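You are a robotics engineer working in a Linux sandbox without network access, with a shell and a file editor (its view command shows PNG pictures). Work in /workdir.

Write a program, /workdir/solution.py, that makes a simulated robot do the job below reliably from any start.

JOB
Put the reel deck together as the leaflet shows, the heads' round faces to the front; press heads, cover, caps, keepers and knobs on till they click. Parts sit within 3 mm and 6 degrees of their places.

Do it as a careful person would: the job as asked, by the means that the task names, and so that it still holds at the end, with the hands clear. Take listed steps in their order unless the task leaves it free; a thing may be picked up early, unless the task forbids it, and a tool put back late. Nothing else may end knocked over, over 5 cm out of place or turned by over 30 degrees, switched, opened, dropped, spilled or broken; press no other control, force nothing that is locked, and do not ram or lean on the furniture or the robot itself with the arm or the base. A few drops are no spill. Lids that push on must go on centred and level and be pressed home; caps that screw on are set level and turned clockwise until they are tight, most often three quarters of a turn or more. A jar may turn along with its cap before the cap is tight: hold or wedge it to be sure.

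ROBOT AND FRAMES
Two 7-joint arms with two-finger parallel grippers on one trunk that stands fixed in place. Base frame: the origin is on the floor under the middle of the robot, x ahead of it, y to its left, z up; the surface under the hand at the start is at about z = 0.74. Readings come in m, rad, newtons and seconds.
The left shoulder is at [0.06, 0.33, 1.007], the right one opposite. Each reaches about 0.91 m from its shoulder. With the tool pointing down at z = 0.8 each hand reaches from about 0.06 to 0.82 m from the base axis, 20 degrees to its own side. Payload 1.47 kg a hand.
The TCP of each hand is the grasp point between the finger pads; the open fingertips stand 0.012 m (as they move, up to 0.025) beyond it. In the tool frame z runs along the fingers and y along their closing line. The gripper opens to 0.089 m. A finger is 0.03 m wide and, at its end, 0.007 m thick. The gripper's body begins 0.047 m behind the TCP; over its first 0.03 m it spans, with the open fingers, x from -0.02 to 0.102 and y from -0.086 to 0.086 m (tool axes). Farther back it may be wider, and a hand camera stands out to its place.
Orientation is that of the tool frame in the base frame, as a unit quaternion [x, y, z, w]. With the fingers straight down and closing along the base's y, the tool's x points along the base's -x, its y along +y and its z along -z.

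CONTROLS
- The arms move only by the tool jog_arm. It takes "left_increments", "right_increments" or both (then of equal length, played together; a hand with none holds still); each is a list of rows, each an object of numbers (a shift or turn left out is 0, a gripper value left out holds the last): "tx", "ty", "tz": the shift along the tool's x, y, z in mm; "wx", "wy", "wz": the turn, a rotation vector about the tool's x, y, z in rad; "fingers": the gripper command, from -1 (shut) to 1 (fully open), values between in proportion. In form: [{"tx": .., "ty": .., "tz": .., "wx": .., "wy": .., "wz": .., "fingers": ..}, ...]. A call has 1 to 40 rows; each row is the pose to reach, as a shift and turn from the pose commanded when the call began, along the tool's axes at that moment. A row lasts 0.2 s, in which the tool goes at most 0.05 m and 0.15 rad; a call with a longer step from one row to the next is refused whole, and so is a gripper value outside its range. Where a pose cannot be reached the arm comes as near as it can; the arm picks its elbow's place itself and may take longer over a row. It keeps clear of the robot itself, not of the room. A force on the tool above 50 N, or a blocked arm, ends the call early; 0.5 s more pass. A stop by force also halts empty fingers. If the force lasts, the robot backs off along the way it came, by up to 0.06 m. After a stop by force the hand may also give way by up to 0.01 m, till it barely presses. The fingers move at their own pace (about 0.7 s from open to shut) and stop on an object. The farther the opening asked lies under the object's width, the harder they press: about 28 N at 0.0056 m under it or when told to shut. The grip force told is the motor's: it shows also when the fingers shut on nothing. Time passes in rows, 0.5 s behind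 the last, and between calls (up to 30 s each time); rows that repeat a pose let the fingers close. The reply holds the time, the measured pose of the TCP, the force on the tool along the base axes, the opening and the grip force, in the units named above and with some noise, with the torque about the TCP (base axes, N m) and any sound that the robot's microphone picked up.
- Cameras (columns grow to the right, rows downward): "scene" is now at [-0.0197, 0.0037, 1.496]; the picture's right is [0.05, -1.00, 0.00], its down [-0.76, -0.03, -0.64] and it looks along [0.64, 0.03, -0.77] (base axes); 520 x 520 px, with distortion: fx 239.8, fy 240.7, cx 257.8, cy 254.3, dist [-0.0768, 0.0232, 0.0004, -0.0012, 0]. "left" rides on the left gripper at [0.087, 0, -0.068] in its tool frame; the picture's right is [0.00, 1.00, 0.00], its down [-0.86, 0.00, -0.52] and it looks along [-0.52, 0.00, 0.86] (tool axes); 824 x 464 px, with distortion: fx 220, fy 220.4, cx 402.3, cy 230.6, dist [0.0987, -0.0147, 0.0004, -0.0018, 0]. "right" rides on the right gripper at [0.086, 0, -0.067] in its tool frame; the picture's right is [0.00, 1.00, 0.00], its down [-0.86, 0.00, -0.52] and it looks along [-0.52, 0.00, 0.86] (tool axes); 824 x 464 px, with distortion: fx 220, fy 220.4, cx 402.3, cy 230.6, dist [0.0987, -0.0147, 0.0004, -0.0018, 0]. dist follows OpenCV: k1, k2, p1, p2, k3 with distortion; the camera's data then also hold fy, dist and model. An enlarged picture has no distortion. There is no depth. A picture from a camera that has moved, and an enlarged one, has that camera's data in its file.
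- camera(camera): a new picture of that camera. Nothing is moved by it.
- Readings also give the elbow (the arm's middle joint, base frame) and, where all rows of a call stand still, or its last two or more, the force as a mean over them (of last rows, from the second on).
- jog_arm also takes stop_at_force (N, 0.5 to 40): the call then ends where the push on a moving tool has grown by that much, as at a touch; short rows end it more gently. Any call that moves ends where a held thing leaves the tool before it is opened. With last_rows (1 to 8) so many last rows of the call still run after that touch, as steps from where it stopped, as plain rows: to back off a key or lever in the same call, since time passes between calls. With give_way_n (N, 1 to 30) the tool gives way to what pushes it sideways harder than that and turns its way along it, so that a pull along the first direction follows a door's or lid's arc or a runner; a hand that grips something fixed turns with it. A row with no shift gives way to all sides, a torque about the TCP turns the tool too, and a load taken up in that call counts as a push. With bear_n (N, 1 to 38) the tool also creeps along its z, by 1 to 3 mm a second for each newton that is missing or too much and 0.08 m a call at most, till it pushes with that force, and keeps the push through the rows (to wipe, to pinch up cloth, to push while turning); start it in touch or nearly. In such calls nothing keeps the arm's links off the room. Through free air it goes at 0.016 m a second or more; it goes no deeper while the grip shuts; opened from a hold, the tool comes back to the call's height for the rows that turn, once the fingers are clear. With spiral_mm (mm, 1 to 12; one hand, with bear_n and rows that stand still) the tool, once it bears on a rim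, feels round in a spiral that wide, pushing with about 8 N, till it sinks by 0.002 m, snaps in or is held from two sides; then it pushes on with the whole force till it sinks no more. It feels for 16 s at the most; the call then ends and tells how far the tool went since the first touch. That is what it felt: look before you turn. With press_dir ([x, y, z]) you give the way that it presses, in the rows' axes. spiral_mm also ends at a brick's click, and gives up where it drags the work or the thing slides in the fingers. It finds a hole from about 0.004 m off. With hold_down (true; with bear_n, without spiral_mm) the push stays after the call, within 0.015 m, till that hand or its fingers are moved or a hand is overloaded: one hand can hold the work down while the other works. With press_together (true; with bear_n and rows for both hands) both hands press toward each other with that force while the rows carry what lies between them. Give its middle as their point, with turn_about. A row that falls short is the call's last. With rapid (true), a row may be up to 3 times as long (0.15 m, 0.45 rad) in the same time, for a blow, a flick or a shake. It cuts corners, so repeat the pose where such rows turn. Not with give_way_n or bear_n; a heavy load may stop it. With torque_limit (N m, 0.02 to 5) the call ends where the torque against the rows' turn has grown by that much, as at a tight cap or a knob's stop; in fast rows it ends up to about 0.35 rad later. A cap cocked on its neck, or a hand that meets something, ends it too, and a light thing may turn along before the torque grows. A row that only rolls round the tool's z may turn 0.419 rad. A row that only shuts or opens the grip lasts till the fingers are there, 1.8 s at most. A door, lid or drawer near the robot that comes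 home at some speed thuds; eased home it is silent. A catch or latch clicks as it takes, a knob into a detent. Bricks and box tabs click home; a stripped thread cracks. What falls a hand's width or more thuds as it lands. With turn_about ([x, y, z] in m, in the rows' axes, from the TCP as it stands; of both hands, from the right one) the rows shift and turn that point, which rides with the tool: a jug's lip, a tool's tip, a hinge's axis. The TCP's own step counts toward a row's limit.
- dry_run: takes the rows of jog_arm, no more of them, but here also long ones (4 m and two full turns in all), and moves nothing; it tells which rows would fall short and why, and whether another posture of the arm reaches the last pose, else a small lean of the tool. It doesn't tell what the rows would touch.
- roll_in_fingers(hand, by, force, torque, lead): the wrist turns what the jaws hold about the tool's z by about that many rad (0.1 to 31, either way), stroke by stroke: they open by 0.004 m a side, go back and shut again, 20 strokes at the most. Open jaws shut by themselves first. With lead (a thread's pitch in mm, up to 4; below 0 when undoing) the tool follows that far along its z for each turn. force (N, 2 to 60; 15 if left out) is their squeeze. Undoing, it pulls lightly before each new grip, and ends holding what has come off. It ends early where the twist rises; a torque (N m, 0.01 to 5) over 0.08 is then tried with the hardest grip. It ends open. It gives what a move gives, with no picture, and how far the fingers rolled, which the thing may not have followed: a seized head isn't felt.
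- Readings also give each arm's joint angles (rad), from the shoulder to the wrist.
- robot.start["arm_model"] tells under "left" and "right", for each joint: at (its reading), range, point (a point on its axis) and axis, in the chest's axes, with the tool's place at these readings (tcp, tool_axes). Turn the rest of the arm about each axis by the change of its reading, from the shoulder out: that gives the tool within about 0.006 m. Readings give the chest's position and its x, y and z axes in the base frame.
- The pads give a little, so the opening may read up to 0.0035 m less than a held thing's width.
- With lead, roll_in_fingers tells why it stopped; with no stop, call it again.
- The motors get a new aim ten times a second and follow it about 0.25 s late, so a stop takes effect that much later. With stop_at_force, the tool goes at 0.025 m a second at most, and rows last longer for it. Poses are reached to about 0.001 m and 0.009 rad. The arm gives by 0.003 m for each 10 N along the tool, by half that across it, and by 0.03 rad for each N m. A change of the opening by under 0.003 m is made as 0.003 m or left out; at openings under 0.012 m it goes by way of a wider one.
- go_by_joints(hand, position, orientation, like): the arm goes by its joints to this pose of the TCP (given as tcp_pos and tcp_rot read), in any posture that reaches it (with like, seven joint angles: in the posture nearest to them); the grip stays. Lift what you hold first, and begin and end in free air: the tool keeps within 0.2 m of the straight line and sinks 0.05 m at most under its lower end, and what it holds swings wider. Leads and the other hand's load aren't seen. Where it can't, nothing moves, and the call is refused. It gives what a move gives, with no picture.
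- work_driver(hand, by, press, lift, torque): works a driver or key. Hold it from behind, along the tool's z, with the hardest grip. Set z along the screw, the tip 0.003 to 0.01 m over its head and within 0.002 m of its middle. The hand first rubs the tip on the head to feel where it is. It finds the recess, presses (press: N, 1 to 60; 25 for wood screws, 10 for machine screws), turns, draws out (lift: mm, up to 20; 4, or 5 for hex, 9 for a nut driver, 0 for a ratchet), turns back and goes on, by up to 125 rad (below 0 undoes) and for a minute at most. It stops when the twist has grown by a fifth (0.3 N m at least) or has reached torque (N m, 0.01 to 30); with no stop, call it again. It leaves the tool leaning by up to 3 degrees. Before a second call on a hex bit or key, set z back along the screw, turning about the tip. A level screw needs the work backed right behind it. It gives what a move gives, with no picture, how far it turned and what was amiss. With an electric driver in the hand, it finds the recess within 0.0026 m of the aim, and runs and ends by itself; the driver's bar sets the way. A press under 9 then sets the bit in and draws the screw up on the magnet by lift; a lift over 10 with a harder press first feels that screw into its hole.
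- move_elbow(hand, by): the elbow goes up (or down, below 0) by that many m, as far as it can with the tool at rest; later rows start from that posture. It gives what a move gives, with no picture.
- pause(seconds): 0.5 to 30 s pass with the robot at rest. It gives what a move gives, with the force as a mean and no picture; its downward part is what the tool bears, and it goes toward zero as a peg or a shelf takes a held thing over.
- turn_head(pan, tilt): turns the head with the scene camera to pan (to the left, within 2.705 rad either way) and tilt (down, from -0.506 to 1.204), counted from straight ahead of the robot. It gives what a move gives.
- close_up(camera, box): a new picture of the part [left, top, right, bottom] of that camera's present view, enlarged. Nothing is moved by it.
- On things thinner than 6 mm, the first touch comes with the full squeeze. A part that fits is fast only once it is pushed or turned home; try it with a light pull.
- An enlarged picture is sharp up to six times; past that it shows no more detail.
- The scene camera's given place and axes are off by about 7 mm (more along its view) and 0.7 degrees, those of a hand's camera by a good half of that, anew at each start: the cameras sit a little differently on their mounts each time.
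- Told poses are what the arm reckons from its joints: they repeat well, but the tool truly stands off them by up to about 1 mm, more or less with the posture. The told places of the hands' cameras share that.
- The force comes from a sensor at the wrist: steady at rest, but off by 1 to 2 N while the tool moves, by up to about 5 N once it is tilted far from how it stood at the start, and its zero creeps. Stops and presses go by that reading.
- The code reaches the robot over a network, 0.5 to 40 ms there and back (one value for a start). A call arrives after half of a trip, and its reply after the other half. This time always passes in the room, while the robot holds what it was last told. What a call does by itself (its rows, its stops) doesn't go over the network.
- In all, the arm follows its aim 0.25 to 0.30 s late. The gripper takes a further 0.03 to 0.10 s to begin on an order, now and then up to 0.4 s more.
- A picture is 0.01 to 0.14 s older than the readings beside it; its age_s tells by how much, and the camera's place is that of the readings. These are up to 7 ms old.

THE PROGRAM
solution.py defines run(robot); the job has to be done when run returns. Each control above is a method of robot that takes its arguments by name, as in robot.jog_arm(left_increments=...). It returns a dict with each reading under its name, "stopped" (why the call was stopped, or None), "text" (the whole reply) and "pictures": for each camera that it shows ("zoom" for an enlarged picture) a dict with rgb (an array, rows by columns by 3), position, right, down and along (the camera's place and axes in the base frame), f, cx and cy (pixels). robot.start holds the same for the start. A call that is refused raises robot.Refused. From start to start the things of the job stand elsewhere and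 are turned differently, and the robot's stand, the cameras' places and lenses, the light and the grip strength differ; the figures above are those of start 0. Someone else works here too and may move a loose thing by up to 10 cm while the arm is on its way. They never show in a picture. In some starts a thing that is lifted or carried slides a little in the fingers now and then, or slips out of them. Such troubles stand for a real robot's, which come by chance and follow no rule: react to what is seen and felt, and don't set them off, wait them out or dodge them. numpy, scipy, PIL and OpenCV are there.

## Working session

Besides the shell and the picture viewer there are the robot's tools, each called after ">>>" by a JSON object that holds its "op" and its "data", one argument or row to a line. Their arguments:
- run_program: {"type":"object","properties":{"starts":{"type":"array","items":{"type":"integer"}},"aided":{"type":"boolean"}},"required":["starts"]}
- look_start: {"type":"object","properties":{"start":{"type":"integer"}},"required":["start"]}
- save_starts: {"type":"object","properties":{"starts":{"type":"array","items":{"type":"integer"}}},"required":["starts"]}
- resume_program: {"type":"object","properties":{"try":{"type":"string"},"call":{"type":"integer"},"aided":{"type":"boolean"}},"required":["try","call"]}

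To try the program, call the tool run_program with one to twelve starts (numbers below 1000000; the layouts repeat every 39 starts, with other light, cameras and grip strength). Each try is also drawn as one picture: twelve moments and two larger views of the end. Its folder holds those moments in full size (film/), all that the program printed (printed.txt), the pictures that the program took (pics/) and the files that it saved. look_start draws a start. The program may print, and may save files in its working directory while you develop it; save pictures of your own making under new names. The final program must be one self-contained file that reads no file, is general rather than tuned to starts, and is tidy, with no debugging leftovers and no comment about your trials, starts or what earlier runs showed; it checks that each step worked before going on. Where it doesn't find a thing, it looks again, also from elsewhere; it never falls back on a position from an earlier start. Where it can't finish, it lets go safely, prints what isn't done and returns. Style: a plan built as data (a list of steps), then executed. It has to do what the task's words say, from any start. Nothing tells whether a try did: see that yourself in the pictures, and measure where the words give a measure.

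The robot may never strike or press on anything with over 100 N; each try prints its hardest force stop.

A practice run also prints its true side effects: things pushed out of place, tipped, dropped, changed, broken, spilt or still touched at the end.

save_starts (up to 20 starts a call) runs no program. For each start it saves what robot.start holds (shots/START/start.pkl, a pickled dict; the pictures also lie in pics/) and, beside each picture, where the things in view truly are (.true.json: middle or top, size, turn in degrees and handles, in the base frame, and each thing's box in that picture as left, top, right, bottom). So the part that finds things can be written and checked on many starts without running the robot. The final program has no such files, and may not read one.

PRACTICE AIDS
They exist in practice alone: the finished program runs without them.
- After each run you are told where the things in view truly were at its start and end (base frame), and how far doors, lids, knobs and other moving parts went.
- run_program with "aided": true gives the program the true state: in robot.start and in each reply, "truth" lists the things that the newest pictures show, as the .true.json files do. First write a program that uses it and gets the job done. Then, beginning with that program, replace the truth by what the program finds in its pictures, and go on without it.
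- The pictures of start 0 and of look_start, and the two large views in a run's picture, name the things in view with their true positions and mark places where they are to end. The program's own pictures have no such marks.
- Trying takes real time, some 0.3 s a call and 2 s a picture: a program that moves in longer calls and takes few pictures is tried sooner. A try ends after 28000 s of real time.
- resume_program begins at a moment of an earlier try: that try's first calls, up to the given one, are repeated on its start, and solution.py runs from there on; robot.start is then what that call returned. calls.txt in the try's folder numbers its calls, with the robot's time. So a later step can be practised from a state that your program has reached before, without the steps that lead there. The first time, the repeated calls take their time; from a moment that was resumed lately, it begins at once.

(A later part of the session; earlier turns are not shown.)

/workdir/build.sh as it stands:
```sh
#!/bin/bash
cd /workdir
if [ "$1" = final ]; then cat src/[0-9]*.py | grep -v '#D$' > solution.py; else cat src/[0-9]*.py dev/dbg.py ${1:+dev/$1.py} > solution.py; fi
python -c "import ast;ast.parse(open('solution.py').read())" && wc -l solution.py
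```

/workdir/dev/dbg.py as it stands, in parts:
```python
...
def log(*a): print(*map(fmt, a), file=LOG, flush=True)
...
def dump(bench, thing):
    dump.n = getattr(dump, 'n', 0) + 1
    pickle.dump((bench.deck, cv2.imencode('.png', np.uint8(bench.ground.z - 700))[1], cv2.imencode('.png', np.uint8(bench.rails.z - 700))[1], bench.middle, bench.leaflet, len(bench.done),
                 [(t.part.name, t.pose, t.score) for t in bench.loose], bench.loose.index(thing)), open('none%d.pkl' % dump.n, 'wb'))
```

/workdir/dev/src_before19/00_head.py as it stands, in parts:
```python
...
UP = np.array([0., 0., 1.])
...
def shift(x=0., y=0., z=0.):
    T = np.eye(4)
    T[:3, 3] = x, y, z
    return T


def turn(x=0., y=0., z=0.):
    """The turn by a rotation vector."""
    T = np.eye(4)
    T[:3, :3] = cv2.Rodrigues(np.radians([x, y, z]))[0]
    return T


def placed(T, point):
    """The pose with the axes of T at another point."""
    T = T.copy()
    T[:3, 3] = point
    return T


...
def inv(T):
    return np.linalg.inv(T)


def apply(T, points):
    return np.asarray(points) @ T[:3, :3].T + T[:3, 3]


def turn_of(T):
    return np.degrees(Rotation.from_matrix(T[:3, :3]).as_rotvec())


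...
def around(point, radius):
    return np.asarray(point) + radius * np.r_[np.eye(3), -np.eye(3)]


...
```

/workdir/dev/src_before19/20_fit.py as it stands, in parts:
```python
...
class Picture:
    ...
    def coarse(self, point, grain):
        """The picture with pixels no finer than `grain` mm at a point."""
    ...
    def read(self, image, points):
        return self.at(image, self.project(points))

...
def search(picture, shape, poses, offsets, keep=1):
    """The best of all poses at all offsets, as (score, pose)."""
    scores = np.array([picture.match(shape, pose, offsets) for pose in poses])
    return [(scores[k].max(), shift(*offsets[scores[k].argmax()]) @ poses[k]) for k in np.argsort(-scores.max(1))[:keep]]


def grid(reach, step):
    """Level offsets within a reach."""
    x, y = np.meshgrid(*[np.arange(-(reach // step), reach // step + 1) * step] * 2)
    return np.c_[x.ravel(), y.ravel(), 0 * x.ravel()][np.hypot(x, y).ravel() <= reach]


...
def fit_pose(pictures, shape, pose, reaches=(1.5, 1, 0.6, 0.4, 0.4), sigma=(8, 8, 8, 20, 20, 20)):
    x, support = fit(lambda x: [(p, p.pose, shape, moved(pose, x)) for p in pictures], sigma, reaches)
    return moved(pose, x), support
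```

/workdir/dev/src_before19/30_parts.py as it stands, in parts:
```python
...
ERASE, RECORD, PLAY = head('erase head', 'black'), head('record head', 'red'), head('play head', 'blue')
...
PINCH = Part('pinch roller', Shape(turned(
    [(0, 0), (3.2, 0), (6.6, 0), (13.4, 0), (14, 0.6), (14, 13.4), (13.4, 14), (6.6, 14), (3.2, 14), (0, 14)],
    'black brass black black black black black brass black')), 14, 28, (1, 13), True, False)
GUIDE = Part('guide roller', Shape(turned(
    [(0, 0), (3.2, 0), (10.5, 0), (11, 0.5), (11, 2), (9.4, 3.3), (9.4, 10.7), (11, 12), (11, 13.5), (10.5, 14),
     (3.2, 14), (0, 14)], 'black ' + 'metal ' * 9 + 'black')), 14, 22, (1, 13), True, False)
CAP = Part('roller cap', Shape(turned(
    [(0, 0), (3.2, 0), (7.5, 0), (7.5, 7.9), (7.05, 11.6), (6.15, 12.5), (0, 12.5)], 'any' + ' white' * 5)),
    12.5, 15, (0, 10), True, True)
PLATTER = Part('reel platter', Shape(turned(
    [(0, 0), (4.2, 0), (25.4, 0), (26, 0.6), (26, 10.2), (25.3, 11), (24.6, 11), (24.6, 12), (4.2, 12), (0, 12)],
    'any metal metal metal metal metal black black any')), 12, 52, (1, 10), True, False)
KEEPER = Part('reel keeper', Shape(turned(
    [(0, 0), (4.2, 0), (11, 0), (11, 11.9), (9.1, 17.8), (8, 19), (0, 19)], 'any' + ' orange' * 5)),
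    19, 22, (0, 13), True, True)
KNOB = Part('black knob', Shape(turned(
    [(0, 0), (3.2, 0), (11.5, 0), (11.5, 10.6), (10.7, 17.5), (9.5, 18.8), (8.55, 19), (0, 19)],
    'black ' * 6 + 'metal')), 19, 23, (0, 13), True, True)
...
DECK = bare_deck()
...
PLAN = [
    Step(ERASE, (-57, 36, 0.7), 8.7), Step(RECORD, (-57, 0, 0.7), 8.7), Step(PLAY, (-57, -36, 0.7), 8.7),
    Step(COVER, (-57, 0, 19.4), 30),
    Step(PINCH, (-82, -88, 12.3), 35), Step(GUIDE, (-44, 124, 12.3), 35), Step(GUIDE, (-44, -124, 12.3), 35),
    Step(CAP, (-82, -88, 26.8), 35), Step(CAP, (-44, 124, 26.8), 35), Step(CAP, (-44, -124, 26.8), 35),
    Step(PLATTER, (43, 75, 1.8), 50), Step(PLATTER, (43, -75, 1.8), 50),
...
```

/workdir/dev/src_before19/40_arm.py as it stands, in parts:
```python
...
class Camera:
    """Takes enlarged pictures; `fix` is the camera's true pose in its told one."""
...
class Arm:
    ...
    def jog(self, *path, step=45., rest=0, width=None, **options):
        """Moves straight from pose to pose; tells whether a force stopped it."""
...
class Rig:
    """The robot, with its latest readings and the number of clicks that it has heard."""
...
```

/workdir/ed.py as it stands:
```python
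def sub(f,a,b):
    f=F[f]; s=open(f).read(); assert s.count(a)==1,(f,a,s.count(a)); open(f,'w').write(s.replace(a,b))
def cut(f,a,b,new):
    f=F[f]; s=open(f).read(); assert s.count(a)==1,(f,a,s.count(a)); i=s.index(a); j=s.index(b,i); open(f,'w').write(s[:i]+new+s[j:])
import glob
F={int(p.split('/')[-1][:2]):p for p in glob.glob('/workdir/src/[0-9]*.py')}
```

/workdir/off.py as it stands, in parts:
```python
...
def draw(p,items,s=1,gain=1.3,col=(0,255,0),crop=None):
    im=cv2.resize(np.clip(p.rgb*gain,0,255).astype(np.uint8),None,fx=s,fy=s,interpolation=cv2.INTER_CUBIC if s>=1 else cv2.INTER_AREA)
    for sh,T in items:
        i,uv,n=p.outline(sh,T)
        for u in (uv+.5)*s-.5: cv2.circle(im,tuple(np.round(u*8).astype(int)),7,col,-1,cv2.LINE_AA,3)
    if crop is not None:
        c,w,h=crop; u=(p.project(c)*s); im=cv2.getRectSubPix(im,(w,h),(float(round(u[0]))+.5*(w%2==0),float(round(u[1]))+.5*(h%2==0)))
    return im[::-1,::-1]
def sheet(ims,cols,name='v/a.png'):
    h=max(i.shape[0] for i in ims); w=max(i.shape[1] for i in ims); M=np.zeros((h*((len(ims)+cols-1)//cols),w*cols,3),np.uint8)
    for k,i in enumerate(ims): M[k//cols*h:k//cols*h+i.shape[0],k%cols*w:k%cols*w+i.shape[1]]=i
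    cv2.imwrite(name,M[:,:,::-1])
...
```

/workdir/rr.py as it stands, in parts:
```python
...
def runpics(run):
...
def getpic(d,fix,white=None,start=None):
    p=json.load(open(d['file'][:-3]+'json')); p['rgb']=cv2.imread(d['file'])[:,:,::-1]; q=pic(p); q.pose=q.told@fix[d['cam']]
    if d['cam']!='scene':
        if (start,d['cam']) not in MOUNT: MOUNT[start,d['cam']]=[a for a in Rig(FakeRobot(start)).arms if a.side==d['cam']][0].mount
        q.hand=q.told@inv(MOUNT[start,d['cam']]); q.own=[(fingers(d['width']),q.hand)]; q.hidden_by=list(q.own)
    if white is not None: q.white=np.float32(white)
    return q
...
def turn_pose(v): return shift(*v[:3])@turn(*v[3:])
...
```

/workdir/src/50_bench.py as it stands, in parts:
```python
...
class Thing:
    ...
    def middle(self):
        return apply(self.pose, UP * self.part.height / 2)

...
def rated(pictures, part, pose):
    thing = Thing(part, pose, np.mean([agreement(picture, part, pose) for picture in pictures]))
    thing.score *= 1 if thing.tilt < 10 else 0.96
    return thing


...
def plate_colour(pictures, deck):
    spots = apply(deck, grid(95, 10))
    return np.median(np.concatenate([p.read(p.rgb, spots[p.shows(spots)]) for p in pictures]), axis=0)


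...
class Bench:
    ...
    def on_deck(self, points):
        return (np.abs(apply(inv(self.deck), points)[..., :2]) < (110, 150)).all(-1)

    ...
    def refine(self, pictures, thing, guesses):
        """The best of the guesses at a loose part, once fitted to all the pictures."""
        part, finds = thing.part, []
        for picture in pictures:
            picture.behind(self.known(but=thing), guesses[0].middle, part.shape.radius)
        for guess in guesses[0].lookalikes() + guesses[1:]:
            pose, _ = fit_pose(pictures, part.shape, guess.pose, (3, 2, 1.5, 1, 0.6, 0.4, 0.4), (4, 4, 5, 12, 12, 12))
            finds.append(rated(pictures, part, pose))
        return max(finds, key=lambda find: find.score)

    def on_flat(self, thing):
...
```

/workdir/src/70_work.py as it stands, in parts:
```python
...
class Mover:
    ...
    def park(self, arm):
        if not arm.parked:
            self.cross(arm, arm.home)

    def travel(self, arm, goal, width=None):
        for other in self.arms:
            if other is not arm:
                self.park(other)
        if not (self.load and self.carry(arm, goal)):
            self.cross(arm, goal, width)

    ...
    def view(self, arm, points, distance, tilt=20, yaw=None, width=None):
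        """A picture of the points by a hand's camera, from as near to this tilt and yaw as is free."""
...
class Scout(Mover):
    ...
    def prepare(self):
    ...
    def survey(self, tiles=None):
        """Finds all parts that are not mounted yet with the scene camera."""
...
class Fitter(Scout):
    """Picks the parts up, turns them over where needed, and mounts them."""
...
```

```bash
cd /workdir && cat > dev/ondeck.py <<'EOF'

import random
def run(robot):
    F = Fitter(Rig(robot)); SHOTS = []; TR = {}
    take = Camera.take
    def keep(self, told, points):
        p = take(self, told, points); SHOTS.append((p, TAG[0]))
        return p
    TAG = ['prep']; Camera.take = keep
    F.prepare(); B = F.bench; TAG[0] = 'pick'
    spots = [(-25, 0), (-10, 60), (-10, -60), (60, 10), (85, 110), (85, -110), (5, 120), (5, -120), (-90, 60), (-90, -30)]
    random.shuffle(spots)
    for part in (CAP, GUIDE, KNOB, CAP, ERASE, PINCH, KEEPER, CAP, GUIDE, PLATTER):
        things = [t for t in B.loose if t.part is part and t.tilt < 10]
        if not things: continue
        step = [s for s in PLAN if s.part is part][0]
        try:
            F.take(things[0], step, 0); arm = F.move.arm
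            hand = placed(F.move.end @ F.move.hold, apply(B.deck, (*spots.pop(), 0)) + UP * 70)
            hand = hand @ turn(y=random.choice([0, 12, 20]))
            F.travel(arm, hand); arm.jog(width=part.width + 20, rest=1); F.load = None
            arm.jog(shift(z=30) @ arm.aim)
        except Setback as e:
            log('SETBACK', e); F.load = None
            with suppress(Setback): F.move.arm.jog(shift(z=30) @ F.move.arm.pose, width=60)
    TAG[0] = 'tiles'
    F.survey()
    TAG[0] = 'comb'; things = {}
    def note():
        for t in F.rig.state.get('truth') or []: things[t['name'], tuple(np.round(t['centre'], 2))] = t
    note()
    for x, y in ((-45, 70), (55, 70), (55, -70), (-45, -70)):
        c = apply(B.deck, (x, y, 0))
        F.view(F.arms[int(c[1] < B.middle[1])], around(c, 95), 220); note()
    for t in sorted(things.values(), key=lambda t: t['centre'][1]):
        c = np.array(t['centre']) * 1000
        if B.on_deck(c) and c[2] > 795 and 'deck' not in t['name']:
            TAG[0] = 'near ' + t['name']; arm = F.arms[int(c[1] < B.middle[1])]
            with suppress(Setback):
                F.view(arm, around(c, 70), 190); F.view(arm, around(c, 38), 180, -10)
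    pickle.dump(dict(deck=B.deck, ground=cv2.imencode('.png', np.uint8(B.ground.z - 700))[1], middle=B.middle, leaflet=B.leaflet, things=list(things.values()),
        views=[dict(png=cv2.imencode('.png', p.rgb)[1], f=p.f, centre=p.centre, pose=p.told @ p.camera.fix, white=p.camera.white, cam=p.camera.name, tag=tag,
                    hand=getattr(p, 'hand', None)) for p, tag in SHOTS if tag != 'pick']), open('data.pkl', 'wb'))
    for arm in F.arms: F.park(arm)
EOF
cat > e20.py <<'EOF'
exec(open('ed.py').read())
sub(50,'''            pose, _ = fit_pose(pictures, part.shape, guess.pose, (3, 2, 1.5, 1, 0.6, 0.4, 0.4), (4, 4, 5, 12, 12, 12))
            finds.append(rated(pictures, part, pose))
        return max(finds, key=lambda find: find.score)
''','''            pose, support = fit_pose(pictures, part.shape, guess.pose, (3, 2, 1.5, 1, 0.6, 0.4, 0.4), (4, 4, 5, 12, 12, 12))
            finds.append((rated(pictures, part, pose), support))
        return max(finds, key=lambda find: find[0].score + 0.6 * find[1])[0]
''')
EOF
python e20.py; ./build.sh ondeck
```

```text
1945 solution.py
```

>>> {"op": "run_program", "data": {
  "starts": [40,46,53],
  "aided": true
}}

```text
start 40: the program ran to its end; ended at 434 s after 286 calls; force stops 0; side effects: none; picture: runs/020_start40/film.png
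truly, at the start (base frame, m): reel deck middle [0.609, 0.109, 0.792], turned -95.0 degrees; reel platter middle [0.813, 0.348, 0.746], turned 160.0 degrees; full reel middle [0.65, 0.465, 0.76], turned -90.0 degrees; guide roller middle [0.55, 0.537, 0.756], turned -166.0 degrees; reel platter middle [0.693, -0.111, 0.755], turned -45.0 degrees; empty reel middle [0.65, -0.265, 0.76], turned -90.0 degrees; guide roller middle [0.46, 0.516, 0.756], turned 96.0 degrees; pinch roller middle [0.581, 0.369, 0.756], turned -133.0 degrees; reel keeper middle [0.495, 0.445, 0.758], turned -159.0 degrees; black knob middle [0.505, 0.557, 0.754], turned -27.0 degrees; reel keeper middle [0.412, -0.173, 0.758], turned 28.0 degrees; black knob middle [0.548, 0.481, 0.758], turned -145.0 degrees; roller cap middle [0.502, 0.325, 0.755], turned -145.0 degrees; roller cap middle [0.539, 0.431, 0.755], turned 171.0 degrees; roller cap middle [0.44, 0.324, 0.755], turned 66.0 degrees; erase head middle [0.53, -0.245, 0.765], turned -90.0 degrees
truly, at the end (base frame, m): reel deck middle [0.609, 0.109, 0.792], turned -95.0 degrees; reel platter middle [0.813, 0.348, 0.746], turned 160.0 degrees; full reel middle [0.65, 0.465, 0.76], turned -90.0 degrees; guide roller middle [0.702, 0.211, 0.802], turned -95.0 degrees; reel platter middle [0.604, -0.01, 0.801], turned -33.0 degrees; empty reel middle [0.65, -0.265, 0.76], turned -90.0 degrees; guide roller middle [0.674, 0.114, 0.802], turned 143.0 degrees; pinch roller middle [0.589, 0.111, 0.802], turned -54.0 degrees; reel keeper middle [0.495, 0.445, 0.758], turned -159.0 degrees; black knob middle [0.505, 0.557, 0.754], turned -27.0 degrees; reel keeper middle [0.527, 0.089, 0.804], turned 156.0 degrees; black knob middle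 [0.645, 0.057, 0.805], turned -49.0 degrees; roller cap middle [0.637, 0.155, 0.801], turned -78.0 degrees; roller cap middle [0.623, 0.228, 0.801], turned 171.0 degrees; roller cap middle [0.44, 0.324, 0.755], turned 66.0 degrees; erase head middle [0.685, -0.007, 0.809], turned -95.0 degrees

start 46: the program did not end by itself; ended at 284 s after 196 calls; force stops 0; side effects: none; picture: runs/020_start46/film.png
truly, at the start (base frame, m): reel deck middle [0.594, -0.095, 0.792], turned -87.0 degrees; reel platter middle [0.65, 0.118, 0.755], turned 21.0 degrees; full reel middle [0.684, 0.302, 0.76], turned -73.0 degrees; guide roller middle [0.496, 0.104, 0.756], turned 96.0 degrees; reel platter middle [0.714, -0.315, 0.755], turned -92.0 degrees; empty reel middle [0.654, -0.446, 0.76], turned -70.0 degrees; guide roller middle [0.561, 0.257, 0.756], turned -139.0 degrees; pinch roller middle [0.437, 0.103, 0.756], turned -155.0 degrees; reel keeper middle [0.564, 0.104, 0.758], turned -39.0 degrees; black knob middle [0.57, 0.392, 0.749], turned 145.0 degrees; reel keeper middle [0.483, -0.356, 0.758], turned -157.0 degrees; black knob middle [0.496, 0.31, 0.758], turned -6.0 degrees; roller cap middle [0.452, 0.189, 0.755], turned -92.0 degrees; roller cap middle [0.455, 0.249, 0.755], turned -92.0 degrees; roller cap middle [0.562, 0.211, 0.755], turned -13.0 degrees; erase head middle [0.547, -0.477, 0.758], turned -141.0 degrees
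truly, at the end (base frame, m): reel deck middle [0.594, -0.095, 0.792], turned -87.0 degrees; reel platter middle [0.65, 0.118, 0.755], turned 20.0 degrees; full reel middle [0.684, 0.302, 0.76], turned -73.0 degrees; guide roller middle [0.495, 0.106, 0.756], turned 97.0 degrees; reel platter middle [0.714, -0.315, 0.755], turned -92.0 degrees; empty reel middle [0.654, -0.446, 0.76], turned -70.0 degrees; guide roller middle [0.56, 0.257, 0.756], turned -128.0 degrees; pinch roller middle [0.567, -0.095, 0.802], turned 85.0 degrees; reel keeper middle [0.564, 0.104, 0.758], turned -39.0 degrees; black knob middle [0.57, 0.392, 0.749], turned 145.0 degrees; reel keeper middle [0.499, -0.039, 0.804], turned 170.0 degrees; black knob middle [0.627, 0.07, 0.751], turned -174.0 degrees; roller cap middle [0.44, 0.286, 0.755], turned -94.0 degrees; roller cap middle [0.58, 0.006, 0.801], turned 36.0 degrees; roller cap middle [0.673, 0.02, 0.801], turned 81.0 degrees; erase head middle [0.547, -0.477, 0.758], turned -141.0 degrees

start 53: the program crashed; ended at 48 s after 44 calls; force stops 0; side effects: none; picture: runs/020_start53/film.png
truly, at the start (base frame, m): reel deck middle [0.591, 0.049, 0.792], turned -88.0 degrees; reel platter middle [0.655, 0.311, 0.755], turned 179.0 degrees; full reel middle [0.65, 0.415, 0.76], turned -90.0 degrees; guide roller middle [0.493, 0.241, 0.756], turned -99.0 degrees; reel platter middle [0.664, -0.149, 0.755], turned -9.0 degrees; empty reel middle [0.65, -0.315, 0.76], turned -90.0 degrees; guide roller middle [0.514, 0.37, 0.756], turned -53.0 degrees; pinch roller middle [0.546, 0.45, 0.756], turned 161.0 degrees; reel keeper middle [0.515, 0.291, 0.758], turned 19.0 degrees; black knob middle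 [0.568, 0.246, 0.758], turned -44.0 degrees; reel keeper middle [0.585, -0.157, 0.758], turned -112.0 degrees; black knob middle [0.493, 0.486, 0.758], turned -95.0 degrees; roller cap middle [0.445, 0.322, 0.755], turned 46.0 degrees; roller cap middle [0.57, 0.31, 0.755], turned -73.0 degrees; roller cap middle [0.451, 0.523, 0.746], turned -9.0 degrees; erase head middle [0.53, -0.295, 0.765], turned -90.0 degrees
truly, at the end (base frame, m): reel deck middle [0.591, 0.049, 0.792], turned -88.0 degrees; reel platter middle [0.655, 0.311, 0.755], turned 179.0 degrees; full reel middle [0.65, 0.415, 0.76], turned -90.0 degrees; guide roller middle [0.493, 0.241, 0.756], turned -99.0 degrees; reel platter middle [0.664, -0.149, 0.755], turned -9.0 degrees; empty reel middle [0.65, -0.315, 0.76], turned -90.0 degrees; guide roller middle [0.514, 0.37, 0.756], turned -53.0 degrees; pinch roller middle [0.546, 0.45, 0.756], turned 161.0 degrees; reel keeper middle [0.515, 0.291, 0.758], turned 19.0 degrees; black knob middle [0.568, 0.246, 0.758], turned -44.0 degrees; reel keeper middle [0.585, -0.157, 0.758], turned -112.0 degrees; black knob middle [0.493, 0.486, 0.758], turned -95.0 degrees; roller cap middle [0.445, 0.322, 0.755], turned 46.0 degrees; roller cap middle [0.57, 0.31, 0.755], turned -73.0 degrees; roller cap middle [0.451, 0.523, 0.746], turned -9.0 degrees; erase head middle [0.53, -0.295, 0.765], turned -90.0 degrees
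Traceback (most recent call last):
  File "solution.py", line 1911, in run
    F.prepare(); B = F.bench; TAG[0] = 'pick'
    ~~~~~~~~~^^
  File "solution.py", line 1467, in prepare
    self.calibrate(arm)
    ~~~~~~~~~~~~~~^^^^^
  File "solution.py", line 1452, in calibrate
    raise Setback(f'the {arm.side} camera does not make out the deck')
<run_path>.Setback: the right camera does not make out the deck
```

```bash
cd /workdir; grep -v "#" runs/020_start53/log.txt | cut -c1-250; grep -v "#" runs/020_start46/log.txt | grep -v "^      " | cut -c1-200 | tail -32; tail -3 runs/020_start46/log.txt | cut -c1-250; tail -3 runs/020_start46/calls.txt | cut -c1-300; cat runs/020_start46/printed.txt | tail; free -m; nproc
```

```text
cal left [2.49, -1.32, 0.18, 0.21, 0.0, -0.26, -0.64, -0.08, -0.0, 0.0, -0.0, -0.32] [0.46, 0.44, 0.52, 0.48, 0.48] 0.32
deck [591.64, 48.95, 795.0, 0.0, -0.0, 1.58]
cal right [0.06, 1.37, 0.19, -0.36, 0.32, -0.09, 0.03, 0.62, -0.0, 0.0, 0.0, -0.03] [0.12, 0.09, 0.11, 0.16, 0.12] 0.77
deck [592.87, 49.97, 795.0, 0.0, 0.0, 1.55]
guesses 0.87/0 0.87/0 0.87/0 0.87/0 0.79/18 0.78/20
study 0.83 0.60 [436.89, 103.3, 755.69] [-0.54, -1.07, -0.31] [] TRUE[0.1, -0.3, 0.3] t0
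plan left (436,103,776 y-39 t0) -> (514,-185,834 y-162 t0) hold [0.0, 0.0, 27.26] lift 0.00 True
hover 0.84 0.13 [-0.05, 0.06, -0.1] [0.0, -0.0, -2.97]
at grasp [0.26, 0.23, 0.24]
carry 19 [809.0, 809.0, 839.0, 842.0, 854.0, 857.0, 857.0, 857.0, 857.0, 861.0, 872.0, 872.0, 872.0, 872.0, 872.0, 872.0, 861.0, 850.0, 850.0] 0.01
guesses 0.84/0 0.84/0 0.67/179 0.66/179 0.58/90 0.57/90
study 0.84 0.30 [482.72, -354.97, 757.1] [0.65, -0.01, -1.4] [] TRUE[0.3, -1.0, 0.9] t0
plan right (482,-354,775 y81 t0) -> (631,-17,859 y47 t0) hold [0.0, 0.0, 26.96] lift 0.00 True
hover 0.81 1.33 [0.05, -0.17, 0.08] [0.0, -0.0, 1.11]
at grasp [-0.27, 0.25, -0.06]
carry 18 [808.0, 808.0, 808.0, 808.0, 841.0, 856.0, 856.0, 874.0, 876.0, 876.0, 876.0, 865.0, 848.0, 848.0, 848.0, 848.0, 848.0, 848.0] 0.04
guesses 0.90/1 0.89/1 0.72/179 0.72/179 0.62/90 0.61/90
study 0.89 2.74 [451.56, 189.45, 755.83] [-1.04, -1.54, 0.58] [] TRUE[0.4, -0.5, -0.8] t0
plan left (451,189,775 y-27 t0) -> (514,-185,848 y62 t0) hold [0.0, 0.0, 26.98] lift 0.00 True
hover 0.00 2.68 [0.04, 0.04, 0.77] [0.0, -0.0, 0.81]
guesses
SETBACK the roller cap is not where it was seen
guesses 0.90/0 0.90/0 0.90/2 0.90/0 0.72/19 0.72/19
study 0.90 2.97 [496.26, 104.99, 755.03] [0.36, 0.88, -0.97] [] TRUE[-0.3, -1.0, 1.0] t0
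plan left (496,104,776 y-39 t0) -> (542,28,834 y-132 t0) hold [0.0, 0.0, 27.46] lift 0.00 True
hover 0.71 0.32 [-0.39, -0.16, -0.14] [0.0, -0.0, 0.0]
at grasp [-0.07, 0.37, -0.46]
carry 20 [821.0, 841.0, 845.0, 876.0, 877.0, 877.0, 877.0, 877.0, 877.0, 877.0, 877.0, 877.0, 877.0, 877.0, 889.0, 891.0, 891.0, 891.0, 891.0, 882.0] inf
SETBACK the left arm cannot reach where it should go
guesses 0.93/0 0.93/0 0.90/8 0.86/11 0.86/11 0.85/10
study 0.93 0.95 [649.36, 118.14, 753.4] [-0.52, -0.64, -1.6] [] TRUE[0.6, -0.1, 1.6] t0
plan left (649,118,773 y116 t0) -> (631,-17,821 y47 t0) hold [0.0, 0.0, 24.77] lift 0.00 True
hover 0.87 0.96 [0.27, 0.04, -0.34] [0.0, -0.0, -1.25]
at grasp [-0.02, -0.08, 0.03]
carry 19 [806.0, 840.0, 840.0, 840.0, 843.0, 891.0, 891.0, 891.0, 891.0, 891.0, 891.0, 891.0, 891.0, 891.0, 891.0, 891.0, 890.0, 885.0, 881.0] inf
SETBACK the left arm cannot reach where it should go
   #194 pic scene
   #195 pic scene
   #196 pic scene
194 283.6 s close_up
195 283.6 s close_up
196 283.7 s close_up
               total        used        free      shared  buff/cache   available
Mem:            3984         340        3616          13         248        3644
Swap:              0           0           0
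2
```

```bash
cd /workdir && python - <<'EOF'
import cv2,glob,numpy as np
fs=sorted(glob.glob('runs/020_start53/pics/*_zoom.png'))
ims=[cv2.resize(cv2.imread(f),(412,232),interpolation=cv2.INTER_AREA) for f in fs[-10:]]+[cv2.resize(cv2.imread(fs[0]),(412,232))]*2
cv2.imwrite('v/a.png',np.vstack([np.hstack(ims[i:i+3]) for i in range(0,12,3)]))
EOF
```

```text
(no output)
```

View /workdir/v/a.png

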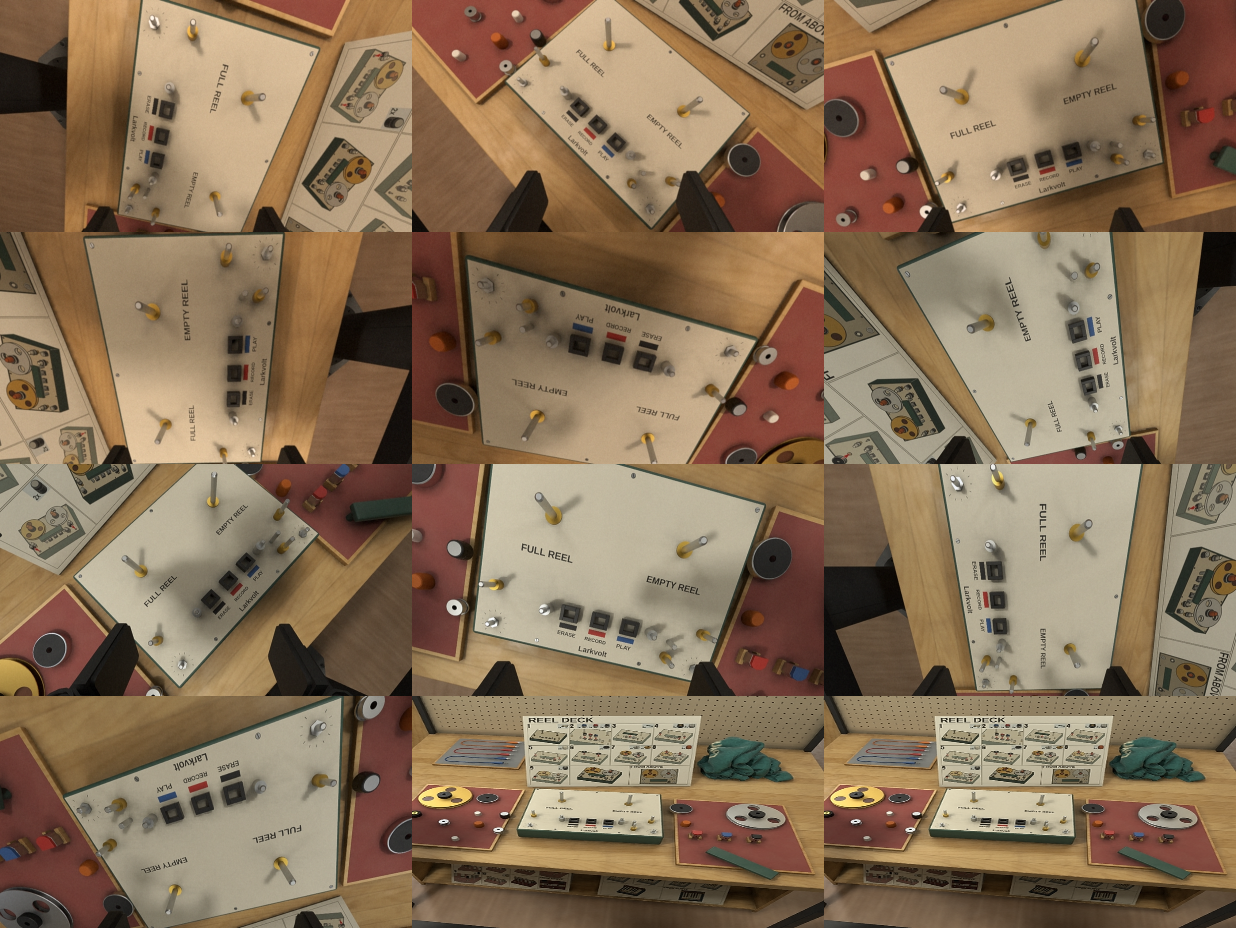

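```bash
cd /workdir && cat > t26.py <<'EOF'
exec(open('rr.py').read())
def log(*a): print(*[np.round(x,2) if isinstance(x,(np.ndarray,float)) else x for x in a])
P,fix,L=runpics('020_start53'); fix['right']=np.eye(4)
D=turn_pose(np.array([591.64, 48.95, 795.0, 0.0, -0.0, 1.58]))
for d in P: d['width']=88.7
Q=[getpic(d,fix,start=14) for d in P if d['cam']=='right']; W=plate_colour(Q,D)
for q in Q: q.white=np.float32(W)
for q in Q:
    s,T=search(q.coarse(D[:3,3],2),DECK,[D],grid(30,2))[0]
    T2,sup=fit_pose([q],DECK,T,(10,8,6,5,4,3,2,1.5,1,.7,.5),(8,8,8,2,2,2)); print(round(s,2),(T-D)[:3,3],(T2-D)[:3,3],turn_of(T2@inv(D)),round(sup,2))
sheet([draw(q,[(DECK,D)],.8,1.3) for q in Q[:4]],2)
EOF
python t26.py; grep -h "^cal" runs/01[3-9]*/log.txt | cut -c1-60 | awk '{print $2,$3,$4,$5,$6,$7,$8}' | sort -u | head -60
```

```text
0.72 [  0. -12.   0.] [ -0.56 -11.67  -1.43] [-0.38  0.35 -0.17] 0.59
0.64 [10. -6.  0.] [ 8.3  -4.95  5.96] [-0.21 -0.19 -0.15] 0.51
0.62 [10.  4.  0.] [9.22 5.17 2.6 ] [ 0.1  -0.18 -0.2 ] 0.6
0.63 [-4. 10.  0.] [-3.3  11.09  0.31] [ 0.38  0.26 -0.23] 0.55
0.7 [-12.   0.   0.] [-11.45   0.04  -1.86] [ 0.09  0.57 -0.19] 0.52
left [-0.35, 2.17, 1.64, 0.14, -0.18, 0.42,
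left [-0.39, -1.39, -4.12, -0.23, -0.37, 0.46,
left [-0.4, -0.22, -1.51, 0.1, -0.41, -0.09,
left [-0.44, -0.19, -1.57, 0.1, -0.39, -0.14,
left [-0.46, 1.5, -5.55, 0.03, 0.29, -0.45,
left [-0.49, 4.04, -3.58, 0.18, 0.51, -0.29,
left [-0.55, -1.34, -3.99, -0.21, -0.33, 0.44,
left [-0.55, 2.05, 1.9, 0.15, -0.12, 0.32,
left [-0.55, 3.09, -7.73, 0.16, 0.25, 0.02,
left [-0.58, 4.1, -2.86, 0.23, 0.57, -0.49,
left [-0.59, 2.62, -7.81, 0.07, 0.31, -0.16,
left [-0.64, 2.41, -7.08, 0.05, 0.33, -0.26,
left [-0.7, 2.41, -7.09, 0.05, 0.28, 0.08,
left [-0.75, 4.19, -3.31, 0.21, 0.57, -0.4,
left [-0.79, -1.34, -4.07, -0.23, -0.22, 0.1,
left [-0.92, -0.33, -6.05, 0.08, 0.29, -0.11,
left [-0.93, -0.03, -5.92, 0.13, 0.21, 0.37,
left [-0.93, -1.33, -3.96, -0.22, -0.21, 0.17,
left [-1.01, -0.45, -6.2, -0.37, 0.29, -0.06,
left [-1.53, -0.27, 6.71, -0.1, 0.1, 0.09,
left [-1.62, 1.56, -5.34, 0.03, 0.28, 0.15,
left [0.07, 0.82, -5.75, -0.07, 0.09, -0.07,
left [0.29, -0.82, -1.91, -0.03, -0.58, 0.07,
left [1.42, 0.68, -0.95, 0.32, -0.82, 0.18,
left [1.64, 0.05, -5.24, -0.16, -0.24, -0.26,
left [1.72, -1.91, 1.88, 0.18, 0.47, -0.38,
left [1.77, 1.44, -4.18, 0.21, -0.04, -0.33,
left [2.03, -0.5, -8.26, 0.34, 0.08, -0.22,
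left [2.11, 0.95, -4.1, 0.07, -0.1, -0.31,
left [2.11, 1.38, -4.21, 0.19, -0.12, -0.13,
left [2.89, 1.74, -3.69, 0.54, 0.07, 0.06,
left [2.98, 1.83, -3.68, 0.61, 0.09, -0.13,
left [3.18, -3.79, -3.33, -0.15, 0.16, -0.1,
left [3.19, -3.72, -3.24, -0.13, 0.15, -0.06,
left [3.38, -3.97, -3.26, -0.18, 0.18, -0.36,
right [-0.14, -1.12, -0.44, -0.12, 0.1, -0.35,
right [-0.15, -1.1, -0.42, -0.12, 0.11, -0.37,
right [-0.15, 2.06, 1.29, -0.38, 0.08, -0.7,
right [-0.24, 4.68, 1.88, 0.0, 0.13, -0.36,
right [-0.41, 2.4, 0.77, -0.38, 0.04, -0.04,
right [-0.61, -0.27, 7.31, -0.13, 0.01, 0.1,
right [-0.63, -0.36, 7.37, -0.14, 0.03, 0.07,
right [-0.66, -0.16, 7.38, -0.11, 0.03, 0.09,
right [-0.92, 2.61, -9.63, 0.19, -0.28, -0.42,
right [-1.02, 2.32, -8.97, 0.17, -0.25, -0.26,
right [-1.11, 2.51, -9.5, 0.17, -0.22, -0.57,
right [-2.37, 1.13, -3.82, -0.34, -0.09, 0.16,
right [-2.8, -4.0, -10.06, -0.43, -0.01, 0.19,
right [-2.86, -4.08, -10.09, -0.43, -0.01, 0.21,
right [-2.86, 0.66, -3.83, -0.46, 0.13, -0.32,
right [-3.3, -4.38, -10.19, -0.5, 0.11, -0.01,
right [-3.33, 5.65, -2.3, -0.2, 0.5, 0.05,
right [-3.37, 5.62, -2.15, -0.25, 0.49, 0.22,
right [-3.4, 5.84, -2.68, -0.22, 0.46, 0.3,
right [-3.53, 5.92, -2.51, -0.19, 0.5, 0.16,
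right [-3.57, 5.55, -1.99, -0.24, 0.49, 0.25,
right [0.0, -0.0, -0.0, 0.0, 0.0, 0.0,
right [0.0, -0.0, 0.04, 0.0, 0.0, 0.0,
right [0.0, 0.01, 0.0, -0.0, 0.0, 0.0,
right [0.01, -0.01, -0.0, 0.0, 0.0, 0.0,
```

View /workdir/v/a.png

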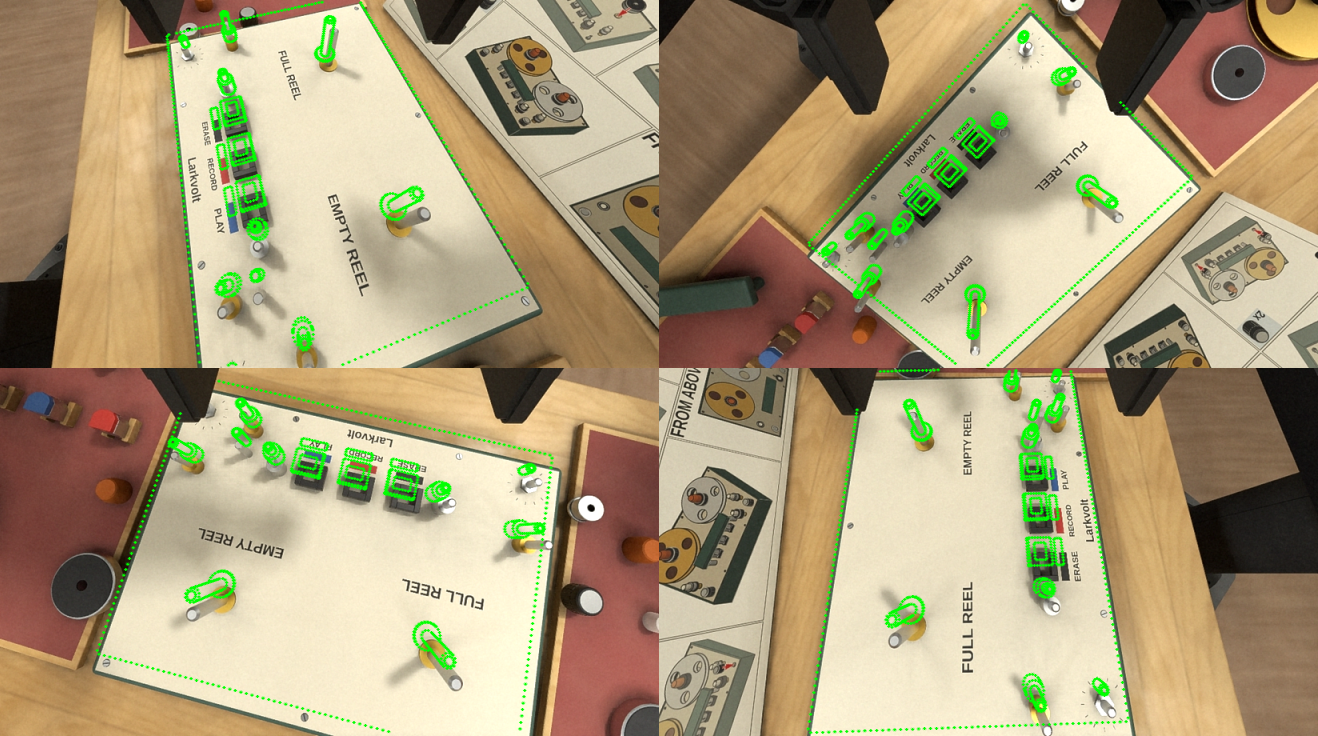

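```bash
cd /workdir && grep -H "^scene" runs/0{15,17,18,19,20}*/log.txt | cut -c6-120; cat t5.py | head -40; cat t8.py
```

```text
015_start0/log.txt:scene [0.01, 0.94, 20.77, 0.68, -0.64, 0.14] 0.53
015_start13/log.txt:scene [3.16, -0.1, -3.51, -0.3, 0.1, -0.2] 0.50
015_start2/log.txt:scene [-7.33, 4.98, 1.23, 0.22, 0.56, 0.25] 0.52
015_start20/log.txt:scene [2.39, -2.67, 8.52, -0.21, -0.18, -0.48] 0.49
015_start22/log.txt:scene [6.23, 0.2, 10.71, 0.18, -0.1, 0.65] 0.50
015_start23/log.txt:scene [8.16, -3.02, 4.32, 0.49, -0.11, -0.77] 0.49
015_start4/log.txt:scene [0.79, -0.25, 6.07, 0.21, -0.07, -0.46] 0.07
015_start9/log.txt:scene [-3.0, -4.71, 6.56, 0.15, 0.49, 0.18] 0.49
017_start2/log.txt:scene [-7.69, 5.13, 0.48, 0.21, 0.59, 0.19] 0.51
017_start23/log.txt:scene [5.15, -2.59, 4.81, 0.52, 0.04, -0.6] 0.51
017_start4/log.txt:scene [-4.64, -1.11, 7.5, 0.23, -0.18, 0.0] 0.13
017_start9/log.txt:scene [-0.64, -4.16, 6.59, 0.19, 0.35, -0.03] 0.50
018_start12/log.txt:scene [-0.16, -3.38, 5.16, 0.39, 0.13, 0.26] 0.55
018_start13/log.txt:scene [1.33, 0.47, -3.69, -0.27, 0.19, -0.09] 0.52
018_start2/log.txt:scene [-7.21, 5.09, 0.46, 0.21, 0.56, 0.16] 0.51
018_start23/log.txt:scene [4.45, -2.87, 4.58, 0.49, 0.08, -0.58] 0.51
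019_start1/log.txt:scene [3.07, -0.32, -3.95, -0.16, 0.65, 0.16] 0.53
019_start13/log.txt:scene [0.14, 0.46, -3.68, -0.27, 0.25, -0.01] 0.52
019_start15/log.txt:scene [-1.91, 7.23, 8.52, 0.8, -0.21, 0.07] 0.52
019_start20/log.txt:scene [-2.28, -2.16, 7.67, -0.19, 0.11, -0.09] 0.50
020_start40/log.txt:scene [2.85, 1.55, -4.14, -0.42, 0.74, -0.17] 0.54
020_start46/log.txt:scene [5.61, 2.92, 1.8, 0.01, -0.31, -0.05] 0.50
exec(open('off.py').read())
import time
def plate_colour(p,deck):
    pts=apply(deck,grid(95,10)); return np.median(p.read(p.rgb,pts[p.shows(pts)]),axis=0)
out={}
for s in STARTS:
    V,th=data(s); d=[t for t in th if t['name']=='reel deck'][0]; t0=time.time()
    p=V[0]; px=p.rgb.reshape(-1,3); lo=px.min(1); p.white=np.float32(np.median(px[(lo>np.percentile(lo,90))],axis=0))
    c=np.array([650,0,DECK_TOP]); q=p.coarse(c,5)
    (sc,T),=search(q,CASE,[shift(*c)@turn(z=a) for a in range(0,180,4)],grid(220,6))
    T,_=fit_pose([p],CASE,T,(8,6,4,3,2),(10,10,.1,.1,.1,5))
    res=[]
    for a in (0,180):
        D,sup=fit_pose([p],DECK,T@turn(z=a),(4,3,2,2),(5,5,.1,.1,.1,2)); res.append((p.match(DECK,D,samples=600)[0],sup,D))
    deck=max(res,key=lambda r:r[0])[2]; w=plate_colour(p,deck)
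    print(s,round(sc,2),[(round(r[0],2),round(r[1],2)) for r in res],deck[:2,3]-np.array(d['centre'][:2])*1000,round(heading(deck[:,0])-90-d['yaw'],1),p.white,w,round(time.time()-t0,1))
    o=out[s]=dict(scene_white=w)
    for side in('left','right'):
        P=[v for v in V if v.tag=='cal' and v.side==side]; t0=time.time()
        white=np.median([plate_colour(p,deck) for p in P],axis=0); D=[]
        for p in P:
            p.white=np.float32(white); q=p.coarse(deck[:3,3],2.)
            (sc,T),=search(q,DECK,[deck],grid(30,2)); D.append(T[:3,3])
        D0=placed(deck,np.mean(D,0))
        x,sup=fit(lambda x:[(p,p.told@corr(x),DECK,moved(D0,x[6:])) for p in P],[6]*3+[1]*3+[6,6,1,.1,.1,1],[10,8,6,5,4,3,2,1.5,1,.7,.5,.5])
        D1=moved(D0,x[6:]); r=[]
        for p in P:
            T,u=fit_pose([p],DECK,D1,(1.5,1,.6,.4),(1,1,1,.01,.01,.01)); r.append(np.linalg.norm(T[:3,3]-D1[:3,3]))
        print('   ',side,len(P),np.ptp(D,axis=0)[:2],x[:6],round(sup,2),D1[:3,3]-[d['centre'][0]*1000,d['centre'][1]*1000,795],round(heading(D1[:,0])-90-d['yaw'],1),np.array(r),white,round(time.time()-t0,1))
        o[side]=(corr(x),D1,white)
    p=V[0]; D1=o['left'][1]
    x,sup=fit(lambda x:[(p,p.told@corr(x),DECK,D1)],[5,5,8,1,1,1],[25,18,12,8,6,4,3,2,2]); o['scene']=corr(x); print('    scene',x,round(sup,2))
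pickle.dump(out,open('cal10.pkl','wb'))
exec(open('off.py').read())
import time
for s in map(int,sys.argv[1:]):
    V,th,deck=caldata(s); t0=time.time(); B=Bench(deck); P=V[1:9]
    B.tiles=deck[:3,3]*[1,1,0]+[(x,y,749) for y in (430,160,-160,-430) for x in (-120,110)]; B.find_furniture(V[0],P); t1=time.time()
    keep=[]; old=B.assign
    def spy(f,p): keep.extend(f); return old(f,p)
    B.assign=spy
    B.survey(P,B.tiles,[st.part for st in PLAN]); t2=time.time(); [B.find_rails(p,t,270) for p,t in zip(P,B.tiles)]
    out=[]; E=[]
    for f in B.loose:
        ts=[t for t in th if t['name']==f.part.name]
        if not ts: out.append('%s %.2f/%d'%(f.part.name[:4],f.score,f.tilt)); continue
        t=min(ts,key=lambda t:np.linalg.norm(np.array(t['centre'])*1000-f.middle)); e=f.middle-np.array(t['centre'])*1000; E.append(e)
        tt=min(t['tilt'],180-t['tilt']) if f.part in REVERSIBLE else t['tilt']
        if np.linalg.norm(e)>5 or abs(f.tilt-tt)>8 or f.score<.6: out.append('%s %.2f/%d(%d)%s'%(f.part.name,f.score,f.tilt,tt,e.round().astype(int).tolist()))
    junk=[f for f in keep if not any(f.overlaps(g) for g in B.loose)]; j=max(junk,key=lambda f:f.score)
    print(s,len(B.loose),len(keep),'%.1f %.1f %.1fs'%(t1-t0,t2-t1,time.time()-t2),'junk',j.part.name,round(j.score,2),(j.middle-B.middle).round(),'leaf',(B.leaflet[:2,3]-B.middle[:2]).round(),out)
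    pickle.dump((B.ground.z,B.rails.z,B.middle,B.leaflet,[(f.part.name,f.pose,f.score) for f in B.loose]),open(f'v/bench{s}.pkl','wb'))
```

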